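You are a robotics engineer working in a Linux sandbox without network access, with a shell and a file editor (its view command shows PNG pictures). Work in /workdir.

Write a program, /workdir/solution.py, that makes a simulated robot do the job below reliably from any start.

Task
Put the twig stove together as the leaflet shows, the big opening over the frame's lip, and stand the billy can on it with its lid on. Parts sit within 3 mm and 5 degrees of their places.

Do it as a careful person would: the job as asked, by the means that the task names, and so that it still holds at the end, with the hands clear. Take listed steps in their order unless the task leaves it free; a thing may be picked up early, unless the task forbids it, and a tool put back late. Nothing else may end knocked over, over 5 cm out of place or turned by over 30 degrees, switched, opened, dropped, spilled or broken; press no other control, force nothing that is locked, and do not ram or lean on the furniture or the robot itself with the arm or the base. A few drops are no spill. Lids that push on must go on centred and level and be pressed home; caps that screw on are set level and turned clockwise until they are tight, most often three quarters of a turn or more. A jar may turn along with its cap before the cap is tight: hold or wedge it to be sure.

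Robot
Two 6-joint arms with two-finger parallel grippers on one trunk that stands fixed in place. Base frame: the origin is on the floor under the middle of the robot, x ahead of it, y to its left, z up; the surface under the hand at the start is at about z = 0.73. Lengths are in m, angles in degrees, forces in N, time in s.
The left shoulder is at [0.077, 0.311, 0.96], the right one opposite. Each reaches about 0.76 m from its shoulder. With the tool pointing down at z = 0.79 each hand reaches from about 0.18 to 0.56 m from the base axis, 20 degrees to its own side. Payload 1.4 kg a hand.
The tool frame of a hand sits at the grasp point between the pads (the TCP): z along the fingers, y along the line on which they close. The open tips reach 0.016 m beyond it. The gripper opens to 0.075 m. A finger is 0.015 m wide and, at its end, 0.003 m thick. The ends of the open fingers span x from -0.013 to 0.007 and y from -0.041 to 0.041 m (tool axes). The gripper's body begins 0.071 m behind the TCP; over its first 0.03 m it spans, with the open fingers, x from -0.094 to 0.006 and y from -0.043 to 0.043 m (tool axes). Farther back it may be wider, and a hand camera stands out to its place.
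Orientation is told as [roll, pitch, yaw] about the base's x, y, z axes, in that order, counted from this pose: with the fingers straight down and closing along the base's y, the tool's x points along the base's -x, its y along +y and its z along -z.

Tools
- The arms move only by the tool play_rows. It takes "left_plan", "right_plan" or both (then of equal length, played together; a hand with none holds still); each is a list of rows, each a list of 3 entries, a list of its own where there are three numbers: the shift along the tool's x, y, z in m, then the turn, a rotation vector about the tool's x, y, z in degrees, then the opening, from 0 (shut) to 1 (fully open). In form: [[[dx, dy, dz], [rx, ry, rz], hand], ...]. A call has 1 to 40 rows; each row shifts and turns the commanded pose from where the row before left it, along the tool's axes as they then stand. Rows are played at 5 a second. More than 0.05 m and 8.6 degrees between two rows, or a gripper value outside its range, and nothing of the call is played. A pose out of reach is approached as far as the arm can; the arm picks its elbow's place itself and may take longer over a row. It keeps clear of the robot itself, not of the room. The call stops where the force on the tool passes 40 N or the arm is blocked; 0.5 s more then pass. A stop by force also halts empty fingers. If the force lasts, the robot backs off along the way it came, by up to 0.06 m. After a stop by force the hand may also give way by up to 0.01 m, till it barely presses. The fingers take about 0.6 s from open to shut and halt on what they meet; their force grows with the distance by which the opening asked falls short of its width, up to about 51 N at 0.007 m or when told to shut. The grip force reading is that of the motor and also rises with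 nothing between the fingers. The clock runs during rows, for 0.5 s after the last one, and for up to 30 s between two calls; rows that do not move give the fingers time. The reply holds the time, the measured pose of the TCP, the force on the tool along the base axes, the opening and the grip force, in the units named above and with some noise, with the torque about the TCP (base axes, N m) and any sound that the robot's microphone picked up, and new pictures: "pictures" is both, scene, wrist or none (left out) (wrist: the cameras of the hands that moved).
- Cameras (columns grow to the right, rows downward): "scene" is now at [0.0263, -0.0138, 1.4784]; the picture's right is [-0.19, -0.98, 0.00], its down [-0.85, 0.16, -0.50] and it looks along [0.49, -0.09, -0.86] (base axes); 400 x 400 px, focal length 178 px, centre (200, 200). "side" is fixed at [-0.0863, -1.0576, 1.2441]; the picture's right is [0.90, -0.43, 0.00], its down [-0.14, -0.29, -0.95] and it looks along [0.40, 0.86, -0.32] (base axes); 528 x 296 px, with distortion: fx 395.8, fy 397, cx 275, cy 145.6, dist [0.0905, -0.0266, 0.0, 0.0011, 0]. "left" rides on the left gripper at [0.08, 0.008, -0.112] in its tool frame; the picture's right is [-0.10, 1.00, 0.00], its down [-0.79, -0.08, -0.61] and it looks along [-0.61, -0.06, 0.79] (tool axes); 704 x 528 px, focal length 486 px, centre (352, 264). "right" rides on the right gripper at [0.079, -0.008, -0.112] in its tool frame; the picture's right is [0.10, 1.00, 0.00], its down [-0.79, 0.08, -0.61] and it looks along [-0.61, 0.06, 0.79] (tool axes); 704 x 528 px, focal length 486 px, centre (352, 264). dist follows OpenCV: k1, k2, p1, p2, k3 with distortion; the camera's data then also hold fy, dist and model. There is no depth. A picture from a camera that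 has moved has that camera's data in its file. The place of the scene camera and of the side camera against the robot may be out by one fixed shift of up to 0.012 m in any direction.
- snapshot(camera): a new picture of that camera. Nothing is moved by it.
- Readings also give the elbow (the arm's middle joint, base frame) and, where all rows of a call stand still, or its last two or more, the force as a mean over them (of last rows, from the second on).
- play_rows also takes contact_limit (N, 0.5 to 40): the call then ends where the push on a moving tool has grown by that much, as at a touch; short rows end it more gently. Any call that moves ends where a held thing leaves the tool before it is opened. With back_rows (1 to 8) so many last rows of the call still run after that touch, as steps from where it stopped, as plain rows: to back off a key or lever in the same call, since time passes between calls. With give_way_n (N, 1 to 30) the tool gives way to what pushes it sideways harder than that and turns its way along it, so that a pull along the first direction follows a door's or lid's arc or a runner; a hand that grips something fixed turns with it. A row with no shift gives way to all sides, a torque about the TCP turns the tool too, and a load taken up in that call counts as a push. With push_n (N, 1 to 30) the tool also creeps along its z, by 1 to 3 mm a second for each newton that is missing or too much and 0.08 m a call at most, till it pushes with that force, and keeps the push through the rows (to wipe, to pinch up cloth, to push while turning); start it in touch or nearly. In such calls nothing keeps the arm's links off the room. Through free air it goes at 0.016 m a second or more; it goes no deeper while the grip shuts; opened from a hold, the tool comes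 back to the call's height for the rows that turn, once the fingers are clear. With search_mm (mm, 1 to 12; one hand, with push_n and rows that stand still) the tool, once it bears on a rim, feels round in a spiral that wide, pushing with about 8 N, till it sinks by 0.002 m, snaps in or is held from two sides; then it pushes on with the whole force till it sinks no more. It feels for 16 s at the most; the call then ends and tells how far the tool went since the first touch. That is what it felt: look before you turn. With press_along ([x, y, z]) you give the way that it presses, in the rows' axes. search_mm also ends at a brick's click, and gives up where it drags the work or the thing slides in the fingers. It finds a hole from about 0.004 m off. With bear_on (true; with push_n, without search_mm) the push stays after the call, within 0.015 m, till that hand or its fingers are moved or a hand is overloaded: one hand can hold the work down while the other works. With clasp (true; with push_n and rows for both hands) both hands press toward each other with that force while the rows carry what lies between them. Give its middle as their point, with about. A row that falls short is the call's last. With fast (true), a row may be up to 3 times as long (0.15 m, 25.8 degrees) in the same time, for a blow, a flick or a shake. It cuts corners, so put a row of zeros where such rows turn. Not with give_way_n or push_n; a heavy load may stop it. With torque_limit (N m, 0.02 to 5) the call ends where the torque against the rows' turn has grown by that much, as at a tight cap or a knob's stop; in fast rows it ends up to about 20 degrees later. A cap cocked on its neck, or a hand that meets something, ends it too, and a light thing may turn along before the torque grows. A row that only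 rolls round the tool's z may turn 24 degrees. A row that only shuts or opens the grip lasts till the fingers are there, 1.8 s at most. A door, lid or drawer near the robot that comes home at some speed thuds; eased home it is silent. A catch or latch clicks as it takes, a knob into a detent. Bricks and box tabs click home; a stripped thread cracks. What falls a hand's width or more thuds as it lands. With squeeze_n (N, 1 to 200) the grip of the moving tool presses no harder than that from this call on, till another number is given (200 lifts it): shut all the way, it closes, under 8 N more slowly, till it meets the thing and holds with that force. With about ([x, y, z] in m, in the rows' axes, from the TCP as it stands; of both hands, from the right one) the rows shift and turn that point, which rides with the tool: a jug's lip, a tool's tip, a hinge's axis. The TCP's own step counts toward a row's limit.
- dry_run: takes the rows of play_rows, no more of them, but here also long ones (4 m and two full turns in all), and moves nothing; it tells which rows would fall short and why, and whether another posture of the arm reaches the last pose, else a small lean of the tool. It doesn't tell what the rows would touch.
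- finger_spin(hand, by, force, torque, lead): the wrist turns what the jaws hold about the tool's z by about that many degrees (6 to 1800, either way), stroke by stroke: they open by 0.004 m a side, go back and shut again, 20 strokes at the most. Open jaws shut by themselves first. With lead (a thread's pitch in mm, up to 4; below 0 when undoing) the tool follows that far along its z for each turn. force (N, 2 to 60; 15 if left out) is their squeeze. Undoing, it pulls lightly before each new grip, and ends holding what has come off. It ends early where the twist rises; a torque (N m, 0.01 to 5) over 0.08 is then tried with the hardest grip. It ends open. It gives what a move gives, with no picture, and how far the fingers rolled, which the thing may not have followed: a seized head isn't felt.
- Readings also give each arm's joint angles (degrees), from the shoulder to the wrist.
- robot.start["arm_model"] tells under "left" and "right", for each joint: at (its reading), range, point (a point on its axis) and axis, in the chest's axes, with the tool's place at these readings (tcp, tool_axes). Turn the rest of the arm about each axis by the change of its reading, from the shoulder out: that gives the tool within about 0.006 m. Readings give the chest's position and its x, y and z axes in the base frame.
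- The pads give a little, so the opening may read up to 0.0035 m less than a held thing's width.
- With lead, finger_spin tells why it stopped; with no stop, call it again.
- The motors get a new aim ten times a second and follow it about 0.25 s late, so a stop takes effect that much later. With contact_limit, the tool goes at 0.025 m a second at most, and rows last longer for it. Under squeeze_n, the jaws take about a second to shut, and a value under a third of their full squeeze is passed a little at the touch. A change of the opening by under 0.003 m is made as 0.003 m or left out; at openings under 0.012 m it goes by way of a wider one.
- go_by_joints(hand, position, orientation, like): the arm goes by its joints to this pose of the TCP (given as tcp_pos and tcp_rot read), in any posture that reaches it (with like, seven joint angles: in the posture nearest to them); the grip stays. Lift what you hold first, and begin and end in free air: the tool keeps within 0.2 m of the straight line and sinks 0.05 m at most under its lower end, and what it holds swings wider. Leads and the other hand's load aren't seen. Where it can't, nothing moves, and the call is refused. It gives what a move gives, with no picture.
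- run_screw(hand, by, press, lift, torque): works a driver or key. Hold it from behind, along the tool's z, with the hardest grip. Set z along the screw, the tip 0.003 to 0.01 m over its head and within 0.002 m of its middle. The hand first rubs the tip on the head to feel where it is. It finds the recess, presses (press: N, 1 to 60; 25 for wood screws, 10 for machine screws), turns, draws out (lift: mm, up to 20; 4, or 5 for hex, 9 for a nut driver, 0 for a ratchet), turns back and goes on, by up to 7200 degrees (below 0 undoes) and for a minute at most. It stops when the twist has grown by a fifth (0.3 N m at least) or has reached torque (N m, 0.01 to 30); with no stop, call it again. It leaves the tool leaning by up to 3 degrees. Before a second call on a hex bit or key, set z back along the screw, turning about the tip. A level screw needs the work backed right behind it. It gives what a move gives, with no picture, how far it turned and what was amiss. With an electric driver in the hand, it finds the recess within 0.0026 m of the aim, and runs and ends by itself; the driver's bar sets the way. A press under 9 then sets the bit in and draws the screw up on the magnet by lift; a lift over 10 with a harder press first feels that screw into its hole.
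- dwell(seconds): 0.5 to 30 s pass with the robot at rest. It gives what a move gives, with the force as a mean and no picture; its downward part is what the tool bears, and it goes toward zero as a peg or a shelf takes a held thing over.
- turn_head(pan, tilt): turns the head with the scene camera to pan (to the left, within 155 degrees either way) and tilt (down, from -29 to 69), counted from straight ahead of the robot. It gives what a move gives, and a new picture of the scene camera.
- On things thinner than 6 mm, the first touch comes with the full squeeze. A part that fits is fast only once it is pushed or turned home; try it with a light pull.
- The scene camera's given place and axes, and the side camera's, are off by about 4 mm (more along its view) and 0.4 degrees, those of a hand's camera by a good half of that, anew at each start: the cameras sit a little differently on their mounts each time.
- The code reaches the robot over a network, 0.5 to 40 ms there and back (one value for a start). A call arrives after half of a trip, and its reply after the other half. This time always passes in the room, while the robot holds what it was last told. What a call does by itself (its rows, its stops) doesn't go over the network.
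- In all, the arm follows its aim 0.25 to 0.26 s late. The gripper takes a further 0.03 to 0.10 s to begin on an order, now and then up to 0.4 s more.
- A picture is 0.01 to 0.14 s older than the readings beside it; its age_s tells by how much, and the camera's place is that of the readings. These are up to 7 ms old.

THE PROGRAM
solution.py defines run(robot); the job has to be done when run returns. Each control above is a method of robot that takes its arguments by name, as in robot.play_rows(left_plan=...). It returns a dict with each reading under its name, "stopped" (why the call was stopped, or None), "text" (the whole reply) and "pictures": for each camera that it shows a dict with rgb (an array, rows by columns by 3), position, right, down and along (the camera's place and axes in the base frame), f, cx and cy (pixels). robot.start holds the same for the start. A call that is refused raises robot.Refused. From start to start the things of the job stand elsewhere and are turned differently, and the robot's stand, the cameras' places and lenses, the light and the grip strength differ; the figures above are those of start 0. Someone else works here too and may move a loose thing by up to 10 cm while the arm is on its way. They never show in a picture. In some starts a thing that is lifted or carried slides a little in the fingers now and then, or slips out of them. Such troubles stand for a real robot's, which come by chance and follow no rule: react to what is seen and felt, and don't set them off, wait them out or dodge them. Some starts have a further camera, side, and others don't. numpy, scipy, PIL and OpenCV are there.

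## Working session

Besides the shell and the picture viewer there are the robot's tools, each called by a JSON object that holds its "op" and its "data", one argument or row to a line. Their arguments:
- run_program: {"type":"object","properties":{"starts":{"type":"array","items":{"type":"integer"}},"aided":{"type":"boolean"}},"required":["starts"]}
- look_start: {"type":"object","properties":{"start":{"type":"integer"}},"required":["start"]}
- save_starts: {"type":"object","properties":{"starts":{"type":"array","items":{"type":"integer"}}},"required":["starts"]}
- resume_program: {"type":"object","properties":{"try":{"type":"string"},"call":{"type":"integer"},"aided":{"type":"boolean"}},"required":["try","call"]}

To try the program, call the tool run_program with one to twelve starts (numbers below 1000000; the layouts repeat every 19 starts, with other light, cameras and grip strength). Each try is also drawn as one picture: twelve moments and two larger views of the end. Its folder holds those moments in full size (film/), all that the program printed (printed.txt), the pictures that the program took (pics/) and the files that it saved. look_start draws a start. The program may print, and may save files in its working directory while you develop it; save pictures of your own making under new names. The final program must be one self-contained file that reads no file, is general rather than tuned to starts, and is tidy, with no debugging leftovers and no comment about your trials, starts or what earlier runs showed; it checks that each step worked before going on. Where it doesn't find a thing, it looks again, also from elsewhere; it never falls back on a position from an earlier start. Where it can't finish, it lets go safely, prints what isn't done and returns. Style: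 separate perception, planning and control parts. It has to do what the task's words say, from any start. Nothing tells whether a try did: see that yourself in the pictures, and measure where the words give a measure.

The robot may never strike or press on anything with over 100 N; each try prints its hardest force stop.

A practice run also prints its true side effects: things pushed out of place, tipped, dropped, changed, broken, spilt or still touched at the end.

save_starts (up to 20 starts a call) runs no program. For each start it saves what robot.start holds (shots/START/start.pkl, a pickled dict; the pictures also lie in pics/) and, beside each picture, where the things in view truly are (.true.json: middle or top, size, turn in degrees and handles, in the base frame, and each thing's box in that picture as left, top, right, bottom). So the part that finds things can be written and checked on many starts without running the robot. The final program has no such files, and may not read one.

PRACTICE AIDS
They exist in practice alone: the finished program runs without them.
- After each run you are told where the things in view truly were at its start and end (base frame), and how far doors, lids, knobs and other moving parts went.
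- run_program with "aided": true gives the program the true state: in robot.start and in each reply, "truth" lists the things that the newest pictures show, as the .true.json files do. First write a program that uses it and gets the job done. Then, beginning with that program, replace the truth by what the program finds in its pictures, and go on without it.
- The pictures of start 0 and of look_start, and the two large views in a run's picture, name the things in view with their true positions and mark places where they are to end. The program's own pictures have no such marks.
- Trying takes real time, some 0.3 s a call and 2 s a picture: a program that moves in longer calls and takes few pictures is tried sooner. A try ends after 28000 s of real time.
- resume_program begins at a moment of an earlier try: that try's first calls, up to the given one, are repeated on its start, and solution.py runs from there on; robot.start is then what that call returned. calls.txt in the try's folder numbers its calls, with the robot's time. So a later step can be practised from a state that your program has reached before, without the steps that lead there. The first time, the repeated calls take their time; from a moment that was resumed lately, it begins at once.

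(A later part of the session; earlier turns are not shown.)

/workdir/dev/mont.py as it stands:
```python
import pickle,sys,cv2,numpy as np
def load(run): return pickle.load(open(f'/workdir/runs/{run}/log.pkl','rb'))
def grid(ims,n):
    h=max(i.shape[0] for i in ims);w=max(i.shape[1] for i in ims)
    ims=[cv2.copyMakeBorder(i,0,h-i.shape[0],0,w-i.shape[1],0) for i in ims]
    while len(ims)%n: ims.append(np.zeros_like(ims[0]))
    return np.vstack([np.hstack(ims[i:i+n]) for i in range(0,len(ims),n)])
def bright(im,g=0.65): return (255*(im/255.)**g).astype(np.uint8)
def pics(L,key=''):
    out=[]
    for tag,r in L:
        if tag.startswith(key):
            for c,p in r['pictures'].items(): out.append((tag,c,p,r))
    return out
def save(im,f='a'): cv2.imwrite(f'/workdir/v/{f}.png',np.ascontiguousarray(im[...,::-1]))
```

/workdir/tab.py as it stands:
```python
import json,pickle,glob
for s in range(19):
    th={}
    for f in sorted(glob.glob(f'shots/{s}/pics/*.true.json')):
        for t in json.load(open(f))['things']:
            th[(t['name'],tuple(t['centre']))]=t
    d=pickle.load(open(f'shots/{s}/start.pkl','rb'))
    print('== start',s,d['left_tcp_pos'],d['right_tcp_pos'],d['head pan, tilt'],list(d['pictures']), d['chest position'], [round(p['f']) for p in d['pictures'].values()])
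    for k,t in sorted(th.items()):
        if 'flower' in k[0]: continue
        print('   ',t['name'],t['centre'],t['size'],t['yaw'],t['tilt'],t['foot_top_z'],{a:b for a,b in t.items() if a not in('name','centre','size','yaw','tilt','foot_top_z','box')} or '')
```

```bash
cd /workdir; python3 tab.py | cut -c1-170 | head -150
```

```text
== start 0 [0.2609, 0.4651, 0.9683] [0.313, -0.1182, 0.9693] [-10.8, 59.7] ['scene', 'right', 'left', 'side'] [0.0, 0.0002, 0.96] [178, 486, 486, 396]
    bar rest [0.32, 0.05, 0.738] [0.08, 0.07, 0.016] -101.0 0 [0.73, 0.746] 
    billy can [0.528, -0.247, 0.764] [0.129, 0.088, 0.068] -173.0 0 [0.73, 0.798] 
    billy lid [0.383, -0.311, 0.745] [0.09, 0.09, 0.03] -171.0 0 [0.73, 0.76] 
    feed plate [0.433, 0.131, 0.786] [0.099, 0.002, 0.1] -72.0 2 [0.736, 0.836] 
    fire grate [0.346, -0.157, 0.749] [0.098, 0.098, 0.038] -138.0 0 [0.73, 0.768] 
    pot bar [0.3, 0.054, 0.747] [0.128, 0.002, 0.03] -101.0 0 [0.732, 0.762] 
    pot bar [0.341, 0.046, 0.747] [0.128, 0.002, 0.03] -101.0 0 [0.732, 0.762] 
    stove frame [0.543, -0.038, 0.78] [0.124, 0.16, 0.1] -68.0 0 [0.73, 0.83] 
    vent plate [0.48, 0.147, 0.786] [0.099, 0.002, 0.1] -72.0 2 [0.736, 0.836] 
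    vent plate [0.528, 0.162, 0.786] [0.099, 0.002, 0.1] -72.0 2 [0.736, 0.836] 
    vent plate [0.575, 0.178, 0.786] [0.099, 0.002, 0.1] -72.0 2 [0.736, 0.836] 
== start 1 [0.2676, 0.4542, 0.9687] [0.2998, -0.1467, 0.9691] [-13.6, 65.8] ['scene', 'right', 'left', 'side'] [-0.0, 0.0001, 0.96] [167, 486, 486, 320]
    bar rest [0.383, -0.083, 0.738] [0.08, 0.07, 0.016] -58.0 0 [0.73, 0.746] 
    billy can [0.541, -0.258, 0.764] [0.129, 0.088, 0.068] 110.0 0 [0.73, 0.798] 
    billy lid [0.365, -0.361, 0.745] [0.09, 0.09, 0.03] -128.0 0 [0.73, 0.76] 
    cell tray [0.405, 0.565, 0.739] [0.17, 0.13, 0.018] -92.0 0 [0.73, 0.748] 
    feed plate [0.381, 0.174, 0.786] [0.099, 0.002, 0.1] -106.0 2 [0.736, 0.836] 
    fire grate [0.372, -0.22, 0.749] [0.098, 0.098, 0.038] -97.0 0 [0.73, 0.768] 
    pot bar [0.365, -0.094, 0.747] [0.128, 0.002, 0.03] -58.0 0 [0.732, 0.762] 
    pot bar [0.4, -0.072, 0.747] [0.128, 0.002, 0.03] -58.0 0 [0.732, 0.762] 
    stove frame [0.602, -0.042, 0.78] [0.124, 0.16, 0.1] -71.0 0 [0.73, 0.83] 
    vent plate [0.429, 0.161, 0.786] [0.099, 0.002, 0.1] -106.0 2 [0.736, 0.836] 
    vent plate [0.477, 0.147, 0.786] [0.099, 0.002, 0.1] -106.0 2 [0.736, 0.836] 
    vent plate [0.525, 0.134, 0.786] [0.099, 0.002, 0.1] -106.0 2 [0.736, 0.836] 
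== start 2 [0.3134, 0.2362, 1.0113] [0.2638, -0.0708, 0.9703] [-2.4, 57.7] ['scene', 'right', 'left', 'side'] [0.0, -0.0001, 0.9599] [201, 486, 486, 396]
    bar rest [0.383, 0.162, 0.738] [0.08, 0.07, 0.016] -89.0 0 [0.73, 0.746] 
    billy can [0.522, -0.181, 0.764] [0.129, 0.088, 0.068] 103.0 0 [0.73, 0.798] 
    billy lid [0.368, -0.251, 0.745] [0.09, 0.09, 0.03] -112.0 0 [0.73, 0.76] 
    drier end [0.592, 0.442, 0.828] [0.018, 0.096, 0.184] -90.0 0 [0.736, 0.92] 
    feed plate [0.483, 0.241, 0.786] [0.099, 0.002, 0.1] -76.0 2 [0.736, 0.836] 
    fire grate [0.387, -0.097, 0.749] [0.098, 0.098, 0.038] -93.0 0 [0.73, 0.768] 
    plate holder [0.558, 0.26, 0.741] [0.125, 0.19, 0.022] -76.0 0 [0.73, 0.752] 
    pot bar [0.362, 0.162, 0.747] [0.128, 0.002, 0.03] -89.0 0 [0.732, 0.762] 
    pot bar [0.404, 0.163, 0.747] [0.128, 0.002, 0.03] -89.0 0 [0.732, 0.762] 
    stove frame [0.602, 0.02, 0.78] [0.124, 0.16, 0.1] -77.0 0 [0.73, 0.83] 
    vent plate [0.531, 0.253, 0.786] [0.099, 0.002, 0.1] -76.0 2 [0.736, 0.836] 
    vent plate [0.58, 0.265, 0.786] [0.099, 0.002, 0.1] -76.0 2 [0.736, 0.836] 
    vent plate [0.628, 0.277, 0.786] [0.099, 0.002, 0.1] -76.0 2 [0.736, 0.836] 
== start 3 [0.2245, 0.5029, 0.9686] [0.3212, -0.0909, 0.9698] [7.8, 61.7] ['scene', 'right', 'left', 'side'] [0.0001, -0.0002, 0.9602] [164, 486, 486, 396]
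    bar rest [0.377, 0.077, 0.738] [0.08, 0.07, 0.016] -64.0 0 [0.73, 0.746] 
    billy can [0.568, -0.109, 0.764] [0.129, 0.088, 0.068] 76.0 0 [0.73, 0.798] 
    billy lid [0.371, -0.281, 0.745] [0.09, 0.09, 0.03] 174.0 0 [0.73, 0.76] 
    feed plate [0.407, 0.263, 0.786] [0.099, 0.002, 0.1] -101.0 2 [0.736, 0.836] 
    fire grate [0.358, -0.127, 0.749] [0.098, 0.098, 0.038] 48.0 0 [0.73, 0.768] 
    pot bar [0.358, 0.068, 0.747] [0.128, 0.002, 0.03] -64.0 0 [0.732, 0.762] 
    pot bar [0.396, 0.086, 0.747] [0.128, 0.002, 0.03] -64.0 0 [0.732, 0.762] 
    stove frame [0.527, 0.087, 0.78] [0.124, 0.16, 0.1] -88.0 0 [0.73, 0.83] 
    vent plate [0.456, 0.254, 0.786] [0.099, 0.002, 0.1] -101.0 2 [0.736, 0.836] 
    vent plate [0.505, 0.245, 0.786] [0.099, 0.002, 0.1] -101.0 2 [0.736, 0.836] 
    vent plate [0.554, 0.236, 0.786] [0.099, 0.002, 0.1] -101.0 2 [0.736, 0.836] 
== start 4 [0.3234, 0.2811, 1.0193] [0.2712, -0.0197, 0.9699] [-0.4, 59.5] ['scene', 'right', 'left', 'side'] [-0.0001, -0.0001, 0.9599] [158, 486, 486, 378]
    bar rest [0.332, 0.086, 0.738] [0.08, 0.07, 0.016] -112.0 0 [0.73, 0.746] 
    billy can [0.572, -0.128, 0.764] [0.129, 0.088, 0.068] 106.0 0 [0.73, 0.798] 
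    billy lid [0.344, -0.207, 0.745] [0.09, 0.09, 0.03] -93.0 0 [0.73, 0.76] 
    drier end [0.542, 0.492, 0.828] [0.018, 0.096, 0.184] -90.0 0 [0.736, 0.92] 
    feed plate [0.469, 0.298, 0.786] [0.099, 0.002, 0.1] -80.0 2 [0.736, 0.836] 
    fire grate [0.351, -0.074, 0.749] [0.098, 0.098, 0.038] 7.0 0 [0.73, 0.768] 
    plate holder [0.545, 0.311, 0.741] [0.125, 0.19, 0.022] -80.0 0 [0.73, 0.752] 
    pot bar [0.313, 0.094, 0.747] [0.128, 0.002, 0.03] -112.0 0 [0.732, 0.762] 
    pot bar [0.352, 0.078, 0.747] [0.128, 0.002, 0.03] -112.0 0 [0.732, 0.762] 
    stove frame [0.517, 0.102, 0.78] [0.124, 0.16, 0.1] 98.0 0 [0.73, 0.83] 
    vent plate [0.518, 0.306, 0.786] [0.099, 0.002, 0.1] -80.0 2 [0.736, 0.836] 
    vent plate [0.567, 0.315, 0.786] [0.099, 0.002, 0.1] -80.0 2 [0.736, 0.836] 
    vent plate [0.616, 0.323, 0.786] [0.099, 0.002, 0.1] -80.0 2 [0.736, 0.836] 
== start 5 [0.2507, 0.4758, 0.9689] [0.3056, -0.1319, 0.9907] [-6.2, 59.0] ['scene', 'right', 'left', 'side'] [0.0001, 0.0001, 0.9601] [163, 486, 486, 336]
    bar rest [0.37, 0.044, 0.738] [0.08, 0.07, 0.016] -96.0 0 [0.73, 0.746] 
    billy can [0.554, -0.241, 0.764] [0.129, 0.088, 0.068] -106.0 0 [0.73, 0.798] 
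    billy lid [0.406, -0.257, 0.745] [0.09, 0.09, 0.03] 93.0 0 [0.73, 0.76] 
    feed plate [0.481, 0.231, 0.786] [0.099, 0.002, 0.1] -80.0 2 [0.736, 0.836] 
    fire grate [0.401, -0.109, 0.749] [0.098, 0.098, 0.038] -88.0 0 [0.73, 0.768] 
    pot bar [0.349, 0.046, 0.747] [0.128, 0.002, 0.03] -96.0 0 [0.732, 0.762] 
    pot bar [0.391, 0.042, 0.747] [0.128, 0.002, 0.03] -96.0 0 [0.732, 0.762] 
    stove frame [0.578, -0.038, 0.78] [0.124, 0.16, 0.1] 129.0 0 [0.73, 0.83] 
    vent plate [0.53, 0.24, 0.786] [0.099, 0.002, 0.1] -80.0 2 [0.736, 0.836] 
    vent plate [0.579, 0.249, 0.786] [0.099, 0.002, 0.1] -80.0 2 [0.736, 0.836] 
    vent plate [0.629, 0.258, 0.786] [0.099, 0.002, 0.1] -80.0 2 [0.736, 0.836] 
== start 6 [0.2674, 0.4564, 0.9642] [0.3136, -0.1115, 0.9941] [-5.1, 51.6] ['scene', 'right', 'left', 'side'] [0.0001, 0.0001, 0.96] [162, 486, 486, 380]
    bar rest [0.374, -0.075, 0.738] [0.08, 0.07, 0.016] -79.0 0 [0.73, 0.746] 
    billy can [0.511, -0.249, 0.764] [0.129, 0.088, 0.068] -91.0 0 [0.73, 0.798] 
    billy lid [0.479, -0.394, 0.745] [0.09, 0.09, 0.03] 77.0 0 [0.73, 0.76] 
    cell tray [0.355, 0.565, 0.739] [0.17, 0.13, 0.018] -92.0 0 [0.73, 0.748] 
    feed plate [0.474, 0.194, 0.786] [0.099, 0.002, 0.1] -128.0 2 [0.736, 0.836] 
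    fire grate [0.375, -0.254, 0.749] [0.098, 0.098, 0.038] 66.0 0 [0.73, 0.768] 
    pot bar [0.354, -0.079, 0.747] [0.128, 0.002, 0.03] -79.0 0 [0.732, 0.762] 
    pot bar [0.395, -0.071, 0.747] [0.128, 0.002, 0.03] -79.0 0 [0.732, 0.762] 
    stove frame [0.532, -0.053, 0.78] [0.124, 0.16, 0.1] -80.0 0 [0.73, 0.83] 
    vent plate [0.513, 0.163, 0.786] [0.099, 0.002, 0.1] -128.0 2 [0.736, 0.836] 
    vent plate [0.552, 0.132, 0.786] [0.099, 0.002, 0.1] -128.0 2 [0.736, 0.836] 
    vent plate [0.592, 0.102, 0.786] [0.099, 0.002, 0.1] -128.0 2 [0.736, 0.836] 
== start 7 [0.2512, 0.4761, 0.9688] [0.3072, -0.1298, 0.9688] [-3.6, 59.9] ['scene', 'right', 'left', 'side'] [0.0001, -0.0001, 0.96] [178, 486, 486, 396]
    bar rest [0.325, 0.008, 0.738] [0.08, 0.07, 0.016] -79.0 0 [0.73, 0.746] 
    billy can [0.589, -0.193, 0.764] [0.129, 0.088, 0.068] 174.0 0 [0.73, 0.798] 
    billy lid [0.44, -0.324, 0.745] [0.09, 0.09, 0.03] 5.0 0 [0.73, 0.76] 
    cell tray [0.355, 0.615, 0.739] [0.17, 0.13, 0.018] -92.0 0 [0.73, 0.748] 
    feed plate [0.425, 0.195, 0.786] [0.099, 0.002, 0.1] -87.0 2 [0.736, 0.836] 
    fire grate [0.431, -0.194, 0.749] [0.098, 0.098, 0.038] -66.0 0 [0.73, 0.768] 
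    pot bar [0.305, 0.003, 0.747] [0.128, 0.002, 0.03] -79.0 0 [0.732, 0.762] 
    pot bar [0.346, 0.012, 0.747] [0.128, 0.002, 0.03] -79.0 0 [0.732, 0.762] 
    stove frame [0.528, 0.004, 0.78] [0.124, 0.16, 0.1] -146.0 0 [0.73, 0.83] 
    vent plate [0.475, 0.198, 0.786] [0.099, 0.002, 0.1] -87.0 2 [0.736, 0.836] 
    vent plate [0.525, 0.2, 0.786] [0.099, 0.002, 0.1] -87.0 2 [0.736, 0.836] 
    vent plate [0.575, 0.203, 0.786] [0.099, 0.002, 0.1] -87.0 2 [0.736, 0.836] 
== start 8 [0.3359, 0.2602, 0.9934] [0.2715, -0.019, 0.9712] [10.2, 61.1] ['scene', 'right', 'left', 'side'] [-0.0001, -0.0002, 0.9599] [176, 486, 486, 396]
    bar rest [0.343, 0.14, 0.738] [0.08, 0.07, 0.016] -107.0 0 [0.73, 0.746] 
    billy can [0.496, -0.14, 0.764] [0.129, 0.088, 0.068] 80.0 0 [0.73, 0.798] 
    billy lid [0.359, -0.212, 0.745] [0.09, 0.09, 0.03] 77.0 0 [0.73, 0.76] 
    drier end [0.542, 0.492, 0.828] [0.018, 0.096, 0.184] -90.0 0 [0.736, 0.92] 
    feed plate [0.371, 0.32, 0.786] [0.099, 0.002, 0.1] -101.0 2 [0.736, 0.836] 
    fire grate [0.361, -0.056, 0.749] [0.098, 0.098, 0.038] -21.0 0 [0.73, 0.768] 
    plate holder [0.447, 0.306, 0.741] [0.125, 0.19, 0.022] -101.0 0 [0.73, 0.752] 
    pot bar [0.323, 0.147, 0.747] [0.128, 0.002, 0.03] -107.0 0 [0.732, 0.762] 
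    pot bar [0.363, 0.134, 0.747] [0.128, 0.002, 0.03] -107.0 0 [0.732, 0.762] 
    stove frame [0.493, 0.111, 0.78] [0.124, 0.16, 0.1] -88.0 0 [0.73, 0.83] 
    vent plate [0.421, 0.311, 0.786] [0.099, 0.002, 0.1] -101.0 2 [0.736, 0.836] 
    vent plate [0.47, 0.302, 0.786] [0.099, 0.002, 0.1] -101.0 2 [0.736, 0.836] 
    vent plate [0.519, 0.292, 0.786] [0.099, 0.002, 0.1] -101.0 2 [0.736, 0.836] 
== start 9 [0.2395, 0.489, 1.0246] [0.2549, -0.0948, 1.0216] [-9.0, 60.6] ['scene', 'right', 'left', 'side'] [-0.0002, 0.0001, 0.96] [159, 486, 486, 323]
    billy can [0.524, -0.159, 0.764] [0.129, 0.088, 0.068] 18.0 0 [0.73, 0.798] 
    billy lid [0.392, -0.325, 0.745] [0.09, 0.09, 0.03] 114.0 0 [0.73, 0.76] 
    feed plate [0.408, 0.182, 0.786] [0.099, 0.002, 0.1] -81.0 2 [0.736, 0.836] 
    fire grate [0.356, -0.158, 0.749] [0.098, 0.098, 0.038] 22.0 0 [0.73, 0.768] 
    pot bar [0.305, 0.164, 0.747] [0.128, 0.002, 0.03] -96.0 0 [0.732, 0.762] 
    pot bar [0.346, 0.159, 0.747] [0.128, 0.002, 0.03] -96.0 0 [0.732, 0.762] 
    stove frame [0.499, -0.004, 0.78] [0.124, 0.16, 0.1] -87.0 0 [0.73, 0.83] 
    vent plate [0.458, 0.19, 0.786] [0.099, 0.002, 0.1] -81.0 2 [0.736, 0.836] 
    vent plate [0.507, 0.198, 0.786] [0.099, 0.002, 0.1] -81.0 2 [0.736, 0.836] 
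    vent plate [0.556, 0.205, 0.786] [0.099, 0.002, 0.1] -81.0 2 [0.736, 0.836] 
== start 10 [0.2576, 0.4665, 0.969] [0.3094, -0.1237, 0.9703] [-8.2, 57.7] ['scene', 'right', 'left', 'side'] [-0.0001, -0.0001, 0.96] [196, 486, 486, 330]
    bar rest [0.407, -0.017, 0.738] [0.08, 0.07, 0.016] -91.0 0 [0.73, 0.746] 
    billy can [0.505, -0.258, 0.764] [0.129, 0.088, 0.068] -92.0 0 [0.73, 0.798] 
    billy lid [0.375, -0.319, 0.745] [0.09, 0.09, 0.03] 33.0 0 [0.73, 0.76] 
    cell tray [0.405, 0.615, 0.739] [0.17, 0.13, 0.018] -92.0 0 [0.73, 0.748] 
    feed plate [0.379, 0.176, 0.786] [0.099, 0.002, 0.1] -82.0 2 [0.736, 0.836] 
    fire grate [0.369, -0.161, 0.749] [0.098, 0.098, 0.038] -81.0 0 [0.73, 0.768] 
    pot bar [0.386, -0.017, 0.747] [0.128, 0.002, 0.03] -91.0 0 [0.732, 0.762] 
    pot bar [0.428, -0.018, 0.747] [0.128, 0.002, 0.03] -91.0 0 [0.732, 0.762] 
    stove frame [0.582, -0.027, 0.78] [0.124, 0.16, 0.1] 27.0 0 [0.73, 0.83] 
    vent plate [0.429, 0.183, 0.786] [0.099, 0.002, 0.1] -82.0 2 [0.736, 0.836] 
    vent plate [0.478, 0.19, 0.786] [0.099, 0.002, 0.1] -82.0 2 [0.736, 0.836] 
    vent plate [0.528, 0.196, 0.786] [0.099, 0.002, 0.1] -82.0 2 [0.736, 0.836] 
== start 11 [0.2624, 0.4639, 0.9663] [0.3079, -0.1266, 0.9695] [-12.3, 68.8] ['scene', 'right', 'left', 'side'] [0.0002, -0.0002, 0.9599] [161, 486, 486, 344]
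    bar rest [0.309, -0.009, 0.738] [0.08, 0.07, 0.016] -78.0 0 [0.73, 0.746] 
    billy can [0.545, -0.239, 0.764] [0.129, 0.088, 0.068] -84.0 0 [0.73, 0.798] 
    billy lid [0.377, -0.385, 0.745] [0.09, 0.09, 0.03] 169.0 0 [0.73, 0.76] 
    cell tray [0.355, 0.565, 0.739] [0.17, 0.13, 0.018] -92.0 0 [0.73, 0.748] 
    feed plate [0.4, 0.176, 0.786] [0.099, 0.002, 0.1] -105.0 2 [0.736, 0.836] 
    fire grate [0.408, -0.24, 0.749] [0.098, 0.098, 0.038] 116.0 0 [0.73, 0.768] 
    pot bar [0.289, -0.013, 0.747] [0.128, 0.002, 0.03] -78.0 0 [0.732, 0.762] 
    pot bar [0.33, -0.004, 0.747] [0.128, 0.002, 0.03] -78.0 0 [0.732, 0.762] 
```

View /workdir/start0/pics/000_scene.png

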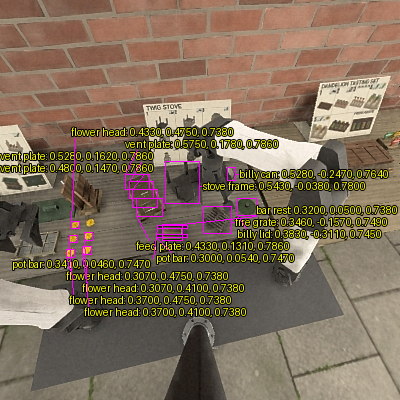

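View /workdir/runs/008_start9/film.png

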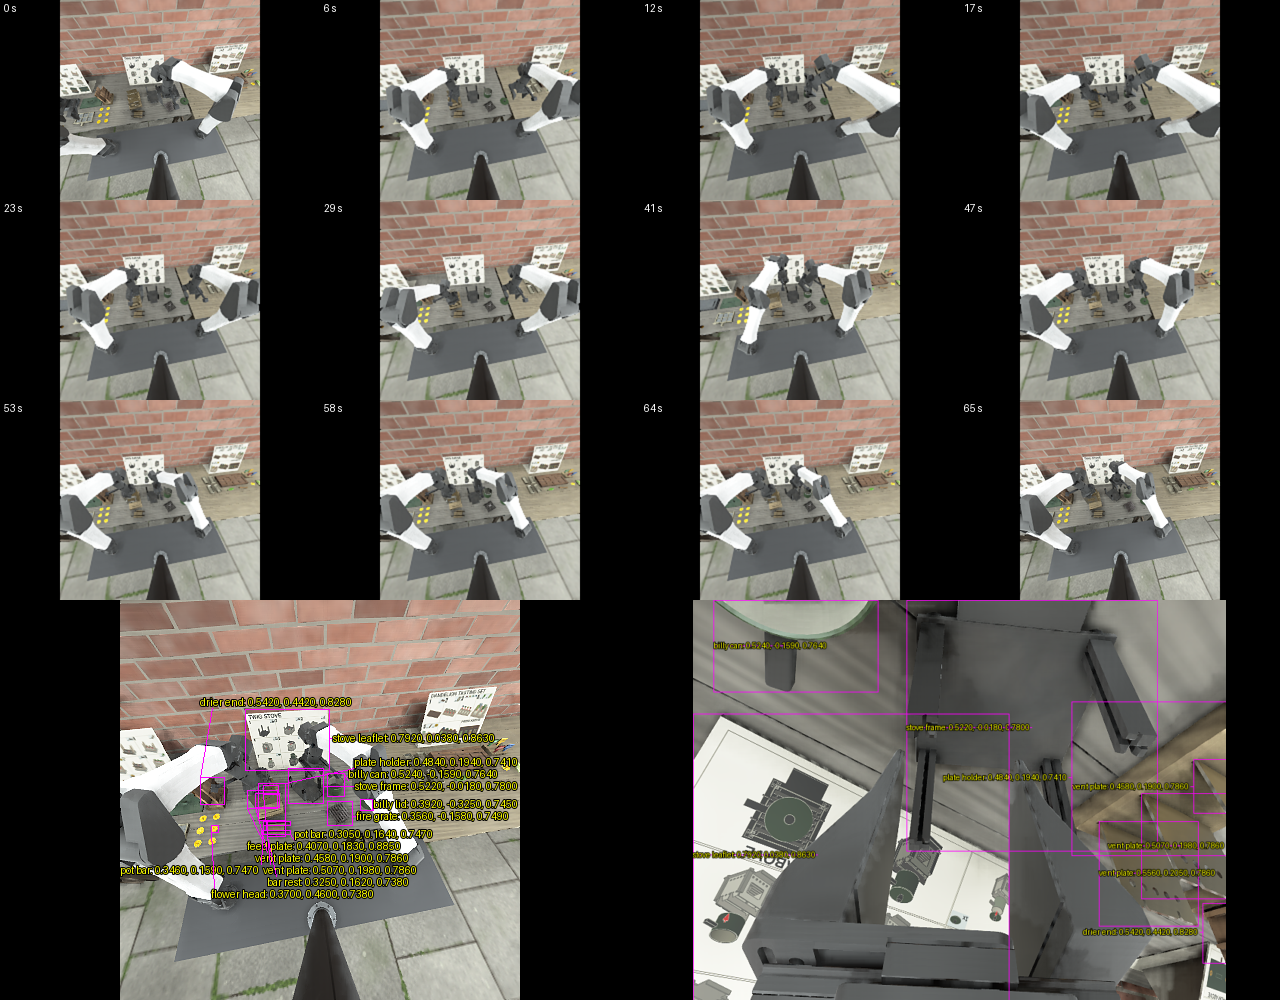

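```bash
cd /workdir; python3 tab.py | cut -c1-170 | tail -n +151 | grep -v 'pot bar\|cell tray'; cd dev; python3 -c "
from mont import *
L=load('008_start9');P=pics(L,'pl');print([(t,c) for t,c,p,r in P])
save(grid([bright(p['rgb']) for t,c,p,r in P],3))
L=load('004_start14');P=pics(L,'billy');print([(t,c) for t,c,p,r in P])
save(grid([bright(p['rgb']) for t,c,p,r in P],3),'b')
"
```

```text
    stove frame [0.496, -0.041, 0.78] [0.124, 0.16, 0.1] -81.0 0 [0.73, 0.83] 
    vent plate [0.449, 0.164, 0.786] [0.099, 0.002, 0.1] -105.0 2 [0.736, 0.836] 
    vent plate [0.497, 0.151, 0.786] [0.099, 0.002, 0.1] -105.0 2 [0.736, 0.836] 
    vent plate [0.545, 0.138, 0.786] [0.099, 0.002, 0.1] -105.0 2 [0.736, 0.836] 
== start 12 [0.2585, 0.4649, 1.0251] [0.3015, -0.1406, 1.0012] [-8.7, 57.7] ['scene', 'right', 'left', 'side'] [-0.0003, -0.0002, 0.9601] [189, 486, 486, 368]
    billy can [0.523, -0.274, 0.764] [0.129, 0.088, 0.068] -79.0 0 [0.73, 0.798] 
    billy lid [0.37, -0.295, 0.745] [0.09, 0.09, 0.03] 128.0 0 [0.73, 0.76] 
    feed plate [0.44, 0.14, 0.786] [0.099, 0.002, 0.1] -64.0 2 [0.736, 0.836] 
    fire grate [0.354, -0.134, 0.749] [0.098, 0.098, 0.038] 152.0 0 [0.73, 0.768] 
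    stove frame [0.544, -0.051, 0.78] [0.124, 0.16, 0.1] -72.0 0 [0.73, 0.83] 
    vent plate [0.485, 0.162, 0.786] [0.099, 0.002, 0.1] -64.0 2 [0.736, 0.836] 
    vent plate [0.531, 0.184, 0.786] [0.099, 0.002, 0.1] -64.0 2 [0.736, 0.836] 
    vent plate [0.576, 0.205, 0.786] [0.099, 0.002, 0.1] -64.0 2 [0.736, 0.836] 
== start 13 [0.271, 0.4513, 0.9931] [0.3673, -0.223, 0.969] [-10.5, 54.4] ['scene', 'right', 'left', 'side'] [0.0, -0.0001, 0.96] [182, 486, 486, 390]
    bar rest [0.374, -0.056, 0.738] [0.08, 0.07, 0.016] -84.0 0 [0.73, 0.746] 
    billy can [0.571, -0.268, 0.764] [0.129, 0.088, 0.068] -1.0 0 [0.73, 0.798] 
    billy lid [0.408, -0.371, 0.745] [0.09, 0.09, 0.03] -146.0 0 [0.73, 0.76] 
    feed plate [0.399, 0.199, 0.786] [0.099, 0.002, 0.1] -125.0 2 [0.736, 0.836] 
    fire grate [0.395, -0.232, 0.749] [0.098, 0.098, 0.038] 79.0 0 [0.73, 0.768] 
    stove frame [0.519, -0.082, 0.78] [0.124, 0.16, 0.1] -97.0 0 [0.73, 0.83] 
    vent plate [0.44, 0.171, 0.786] [0.099, 0.002, 0.1] -125.0 2 [0.736, 0.836] 
    vent plate [0.481, 0.142, 0.786] [0.099, 0.002, 0.1] -125.0 2 [0.736, 0.836] 
    vent plate [0.522, 0.114, 0.786] [0.099, 0.002, 0.1] -125.0 2 [0.736, 0.836] 
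== start 14 [0.2523, 0.4755, 1.0214] [0.3173, -0.1007, 0.9707] [-3.3, 58.2] ['scene', 'right', 'left', 'side'] [-0.0001, 0.0001, 0.9599] [167, 486, 486, 321]
    bar rest [0.336, 0.029, 0.738] [0.08, 0.07, 0.016] -86.0 0 [0.73, 0.746] 
    billy can [0.519, -0.188, 0.764] [0.129, 0.088, 0.068] -154.0 0 [0.73, 0.798] 
    billy lid [0.343, -0.303, 0.745] [0.09, 0.09, 0.03] -123.0 0 [0.73, 0.76] 
    feed plate [0.465, 0.185, 0.786] [0.099, 0.002, 0.1] -67.0 2 [0.736, 0.836] 
    fire grate [0.325, -0.148, 0.749] [0.098, 0.098, 0.038] 137.0 0 [0.73, 0.768] 
    stove frame [0.499, -0.038, 0.78] [0.124, 0.16, 0.1] -87.0 0 [0.73, 0.83] 
    vent plate [0.512, 0.204, 0.786] [0.099, 0.002, 0.1] -67.0 2 [0.736, 0.836] 
    vent plate [0.558, 0.223, 0.786] [0.099, 0.002, 0.1] -67.0 2 [0.736, 0.836] 
    vent plate [0.604, 0.243, 0.786] [0.099, 0.002, 0.1] -67.0 2 [0.736, 0.836] 
== start 15 [0.2567, 0.473, 0.9962] [0.3122, -0.128, 0.9728] [-12.9, 55.3] ['scene', 'right', 'left', 'side'] [-0.0, -0.0001, 0.9599] [152, 486, 486, 342]
    bar rest [0.476, 0.005, 0.738] [0.08, 0.07, 0.016] -98.0 0 [0.73, 0.746] 
    billy can [0.662, -0.198, 0.764] [0.129, 0.088, 0.068] -89.0 0 [0.73, 0.798] 
    billy lid [0.397, -0.282, 0.745] [0.09, 0.09, 0.03] 20.0 0 [0.73, 0.76] 
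    feed plate [0.409, 0.166, 0.786] [0.099, 0.002, 0.1] -73.0 2 [0.736, 0.836] 
    fire grate [0.543, -0.188, 0.749] [0.098, 0.098, 0.038] -83.0 0 [0.73, 0.768] 
    stove frame [0.64, -0.028, 0.78] [0.124, 0.16, 0.1] -71.0 0 [0.73, 0.83] 
    vent plate [0.456, 0.181, 0.786] [0.099, 0.002, 0.1] -73.0 2 [0.736, 0.836] 
    vent plate [0.504, 0.195, 0.786] [0.099, 0.002, 0.1] -73.0 2 [0.736, 0.836] 
    vent plate [0.552, 0.21, 0.786] [0.099, 0.002, 0.1] -73.0 2 [0.736, 0.836] 
== start 16 [0.2229, 0.5015, 1.016] [0.2939, -0.4148, 0.9686] [1.3, 50.5] ['scene', 'right', 'left', 'side'] [0.0, 0.0001, 0.96] [156, 486, 486, 396]
    billy can [0.671, -0.091, 0.764] [0.129, 0.088, 0.068] -136.0 0 [0.73, 0.798] 
    billy lid [0.509, -0.219, 0.745] [0.09, 0.09, 0.03] 87.0 0 [0.73, 0.76] 
    feed plate [0.446, 0.271, 0.786] [0.099, 0.002, 0.1] -83.0 2 [0.736, 0.836] 
    fire grate [0.478, -0.074, 0.749] [0.098, 0.098, 0.038] -50.0 0 [0.73, 0.768] 
    stove frame [0.648, 0.09, 0.78] [0.124, 0.16, 0.1] -84.0 0 [0.73, 0.83] 
    vent plate [0.495, 0.277, 0.786] [0.099, 0.002, 0.1] -83.0 2 [0.736, 0.836] 
    vent plate [0.545, 0.283, 0.786] [0.099, 0.002, 0.1] -83.0 2 [0.736, 0.836] 
    vent plate [0.595, 0.289, 0.786] [0.099, 0.002, 0.1] -83.0 2 [0.736, 0.836] 
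== start 17 [0.2657, 0.4629, 0.9961] [0.3027, -0.1386, 0.9703] [-12.6, 60.6] ['scene', 'right', 'left', 'side'] [-0.0001, -0.0, 0.9601] [172, 486, 486, 396]
    bar rest [0.327, -0.025, 0.738] [0.08, 0.07, 0.016] -61.0 0 [0.73, 0.746] 
    billy can [0.511, -0.207, 0.764] [0.129, 0.088, 0.068] 79.0 0 [0.73, 0.798] 
    billy lid [0.327, -0.355, 0.745] [0.09, 0.09, 0.03] -79.0 0 [0.73, 0.76] 
    feed plate [0.374, 0.141, 0.786] [0.099, 0.002, 0.1] -79.0 2 [0.736, 0.836] 
    fire grate [0.347, -0.188, 0.749] [0.098, 0.098, 0.038] 27.0 0 [0.73, 0.768] 
    stove frame [0.514, -0.027, 0.78] [0.124, 0.16, 0.1] 178.0 0 [0.73, 0.83] 
    vent plate [0.423, 0.151, 0.786] [0.099, 0.002, 0.1] -79.0 2 [0.736, 0.836] 
    vent plate [0.472, 0.161, 0.786] [0.099, 0.002, 0.1] -79.0 2 [0.736, 0.836] 
    vent plate [0.521, 0.171, 0.786] [0.099, 0.002, 0.1] -79.0 2 [0.736, 0.836] 
== start 18 [0.2392, 0.4875, 0.968] [0.2624, -0.0715, 1.0137] [-1.1, 57.6] ['scene', 'right', 'left', 'side'] [-0.0, -0.0001, 0.96] [189, 486, 486, 396]
    bar rest [0.38, 0.077, 0.738] [0.08, 0.07, 0.016] -86.0 0 [0.73, 0.746] 
    billy can [0.538, -0.236, 0.764] [0.129, 0.088, 0.068] 87.0 0 [0.73, 0.798] 
    billy lid [0.395, -0.232, 0.745] [0.09, 0.09, 0.03] -56.0 0 [0.73, 0.76] 
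    feed plate [0.455, 0.227, 0.786] [0.099, 0.002, 0.1] -67.0 2 [0.736, 0.836] 
    fire grate [0.393, -0.081, 0.749] [0.098, 0.098, 0.038] -100.0 0 [0.73, 0.768] 
    stove frame [0.579, 0.037, 0.78] [0.124, 0.16, 0.1] 63.0 0 [0.73, 0.83] 
    vent plate [0.501, 0.247, 0.786] [0.099, 0.002, 0.1] -67.0 2 [0.736, 0.836] 
    vent plate [0.547, 0.267, 0.786] [0.099, 0.002, 0.1] -67.0 2 [0.736, 0.836] 
    vent plate [0.593, 0.287, 0.786] [0.099, 0.002, 0.1] -67.0 2 [0.736, 0.836] 
[('pl', 'left'), ('pl', 'left'), ('pl', 'left'), ('pl', 'left'), ('pl', 'left'), ('pl', 'right')]
[('billy can 45 50 0.19', 'right'), ('billy can 0 50 0.19', 'right'), ('billy can 90 25 0.19', 'right'), ('billy lid 0 20 0.21', 'right'), ('billy lid 45 50 0.22', 'right'), ('billy lid 0 50 0.22', 'right'), ('billy lid 90 25 0.21', 'right')]
```

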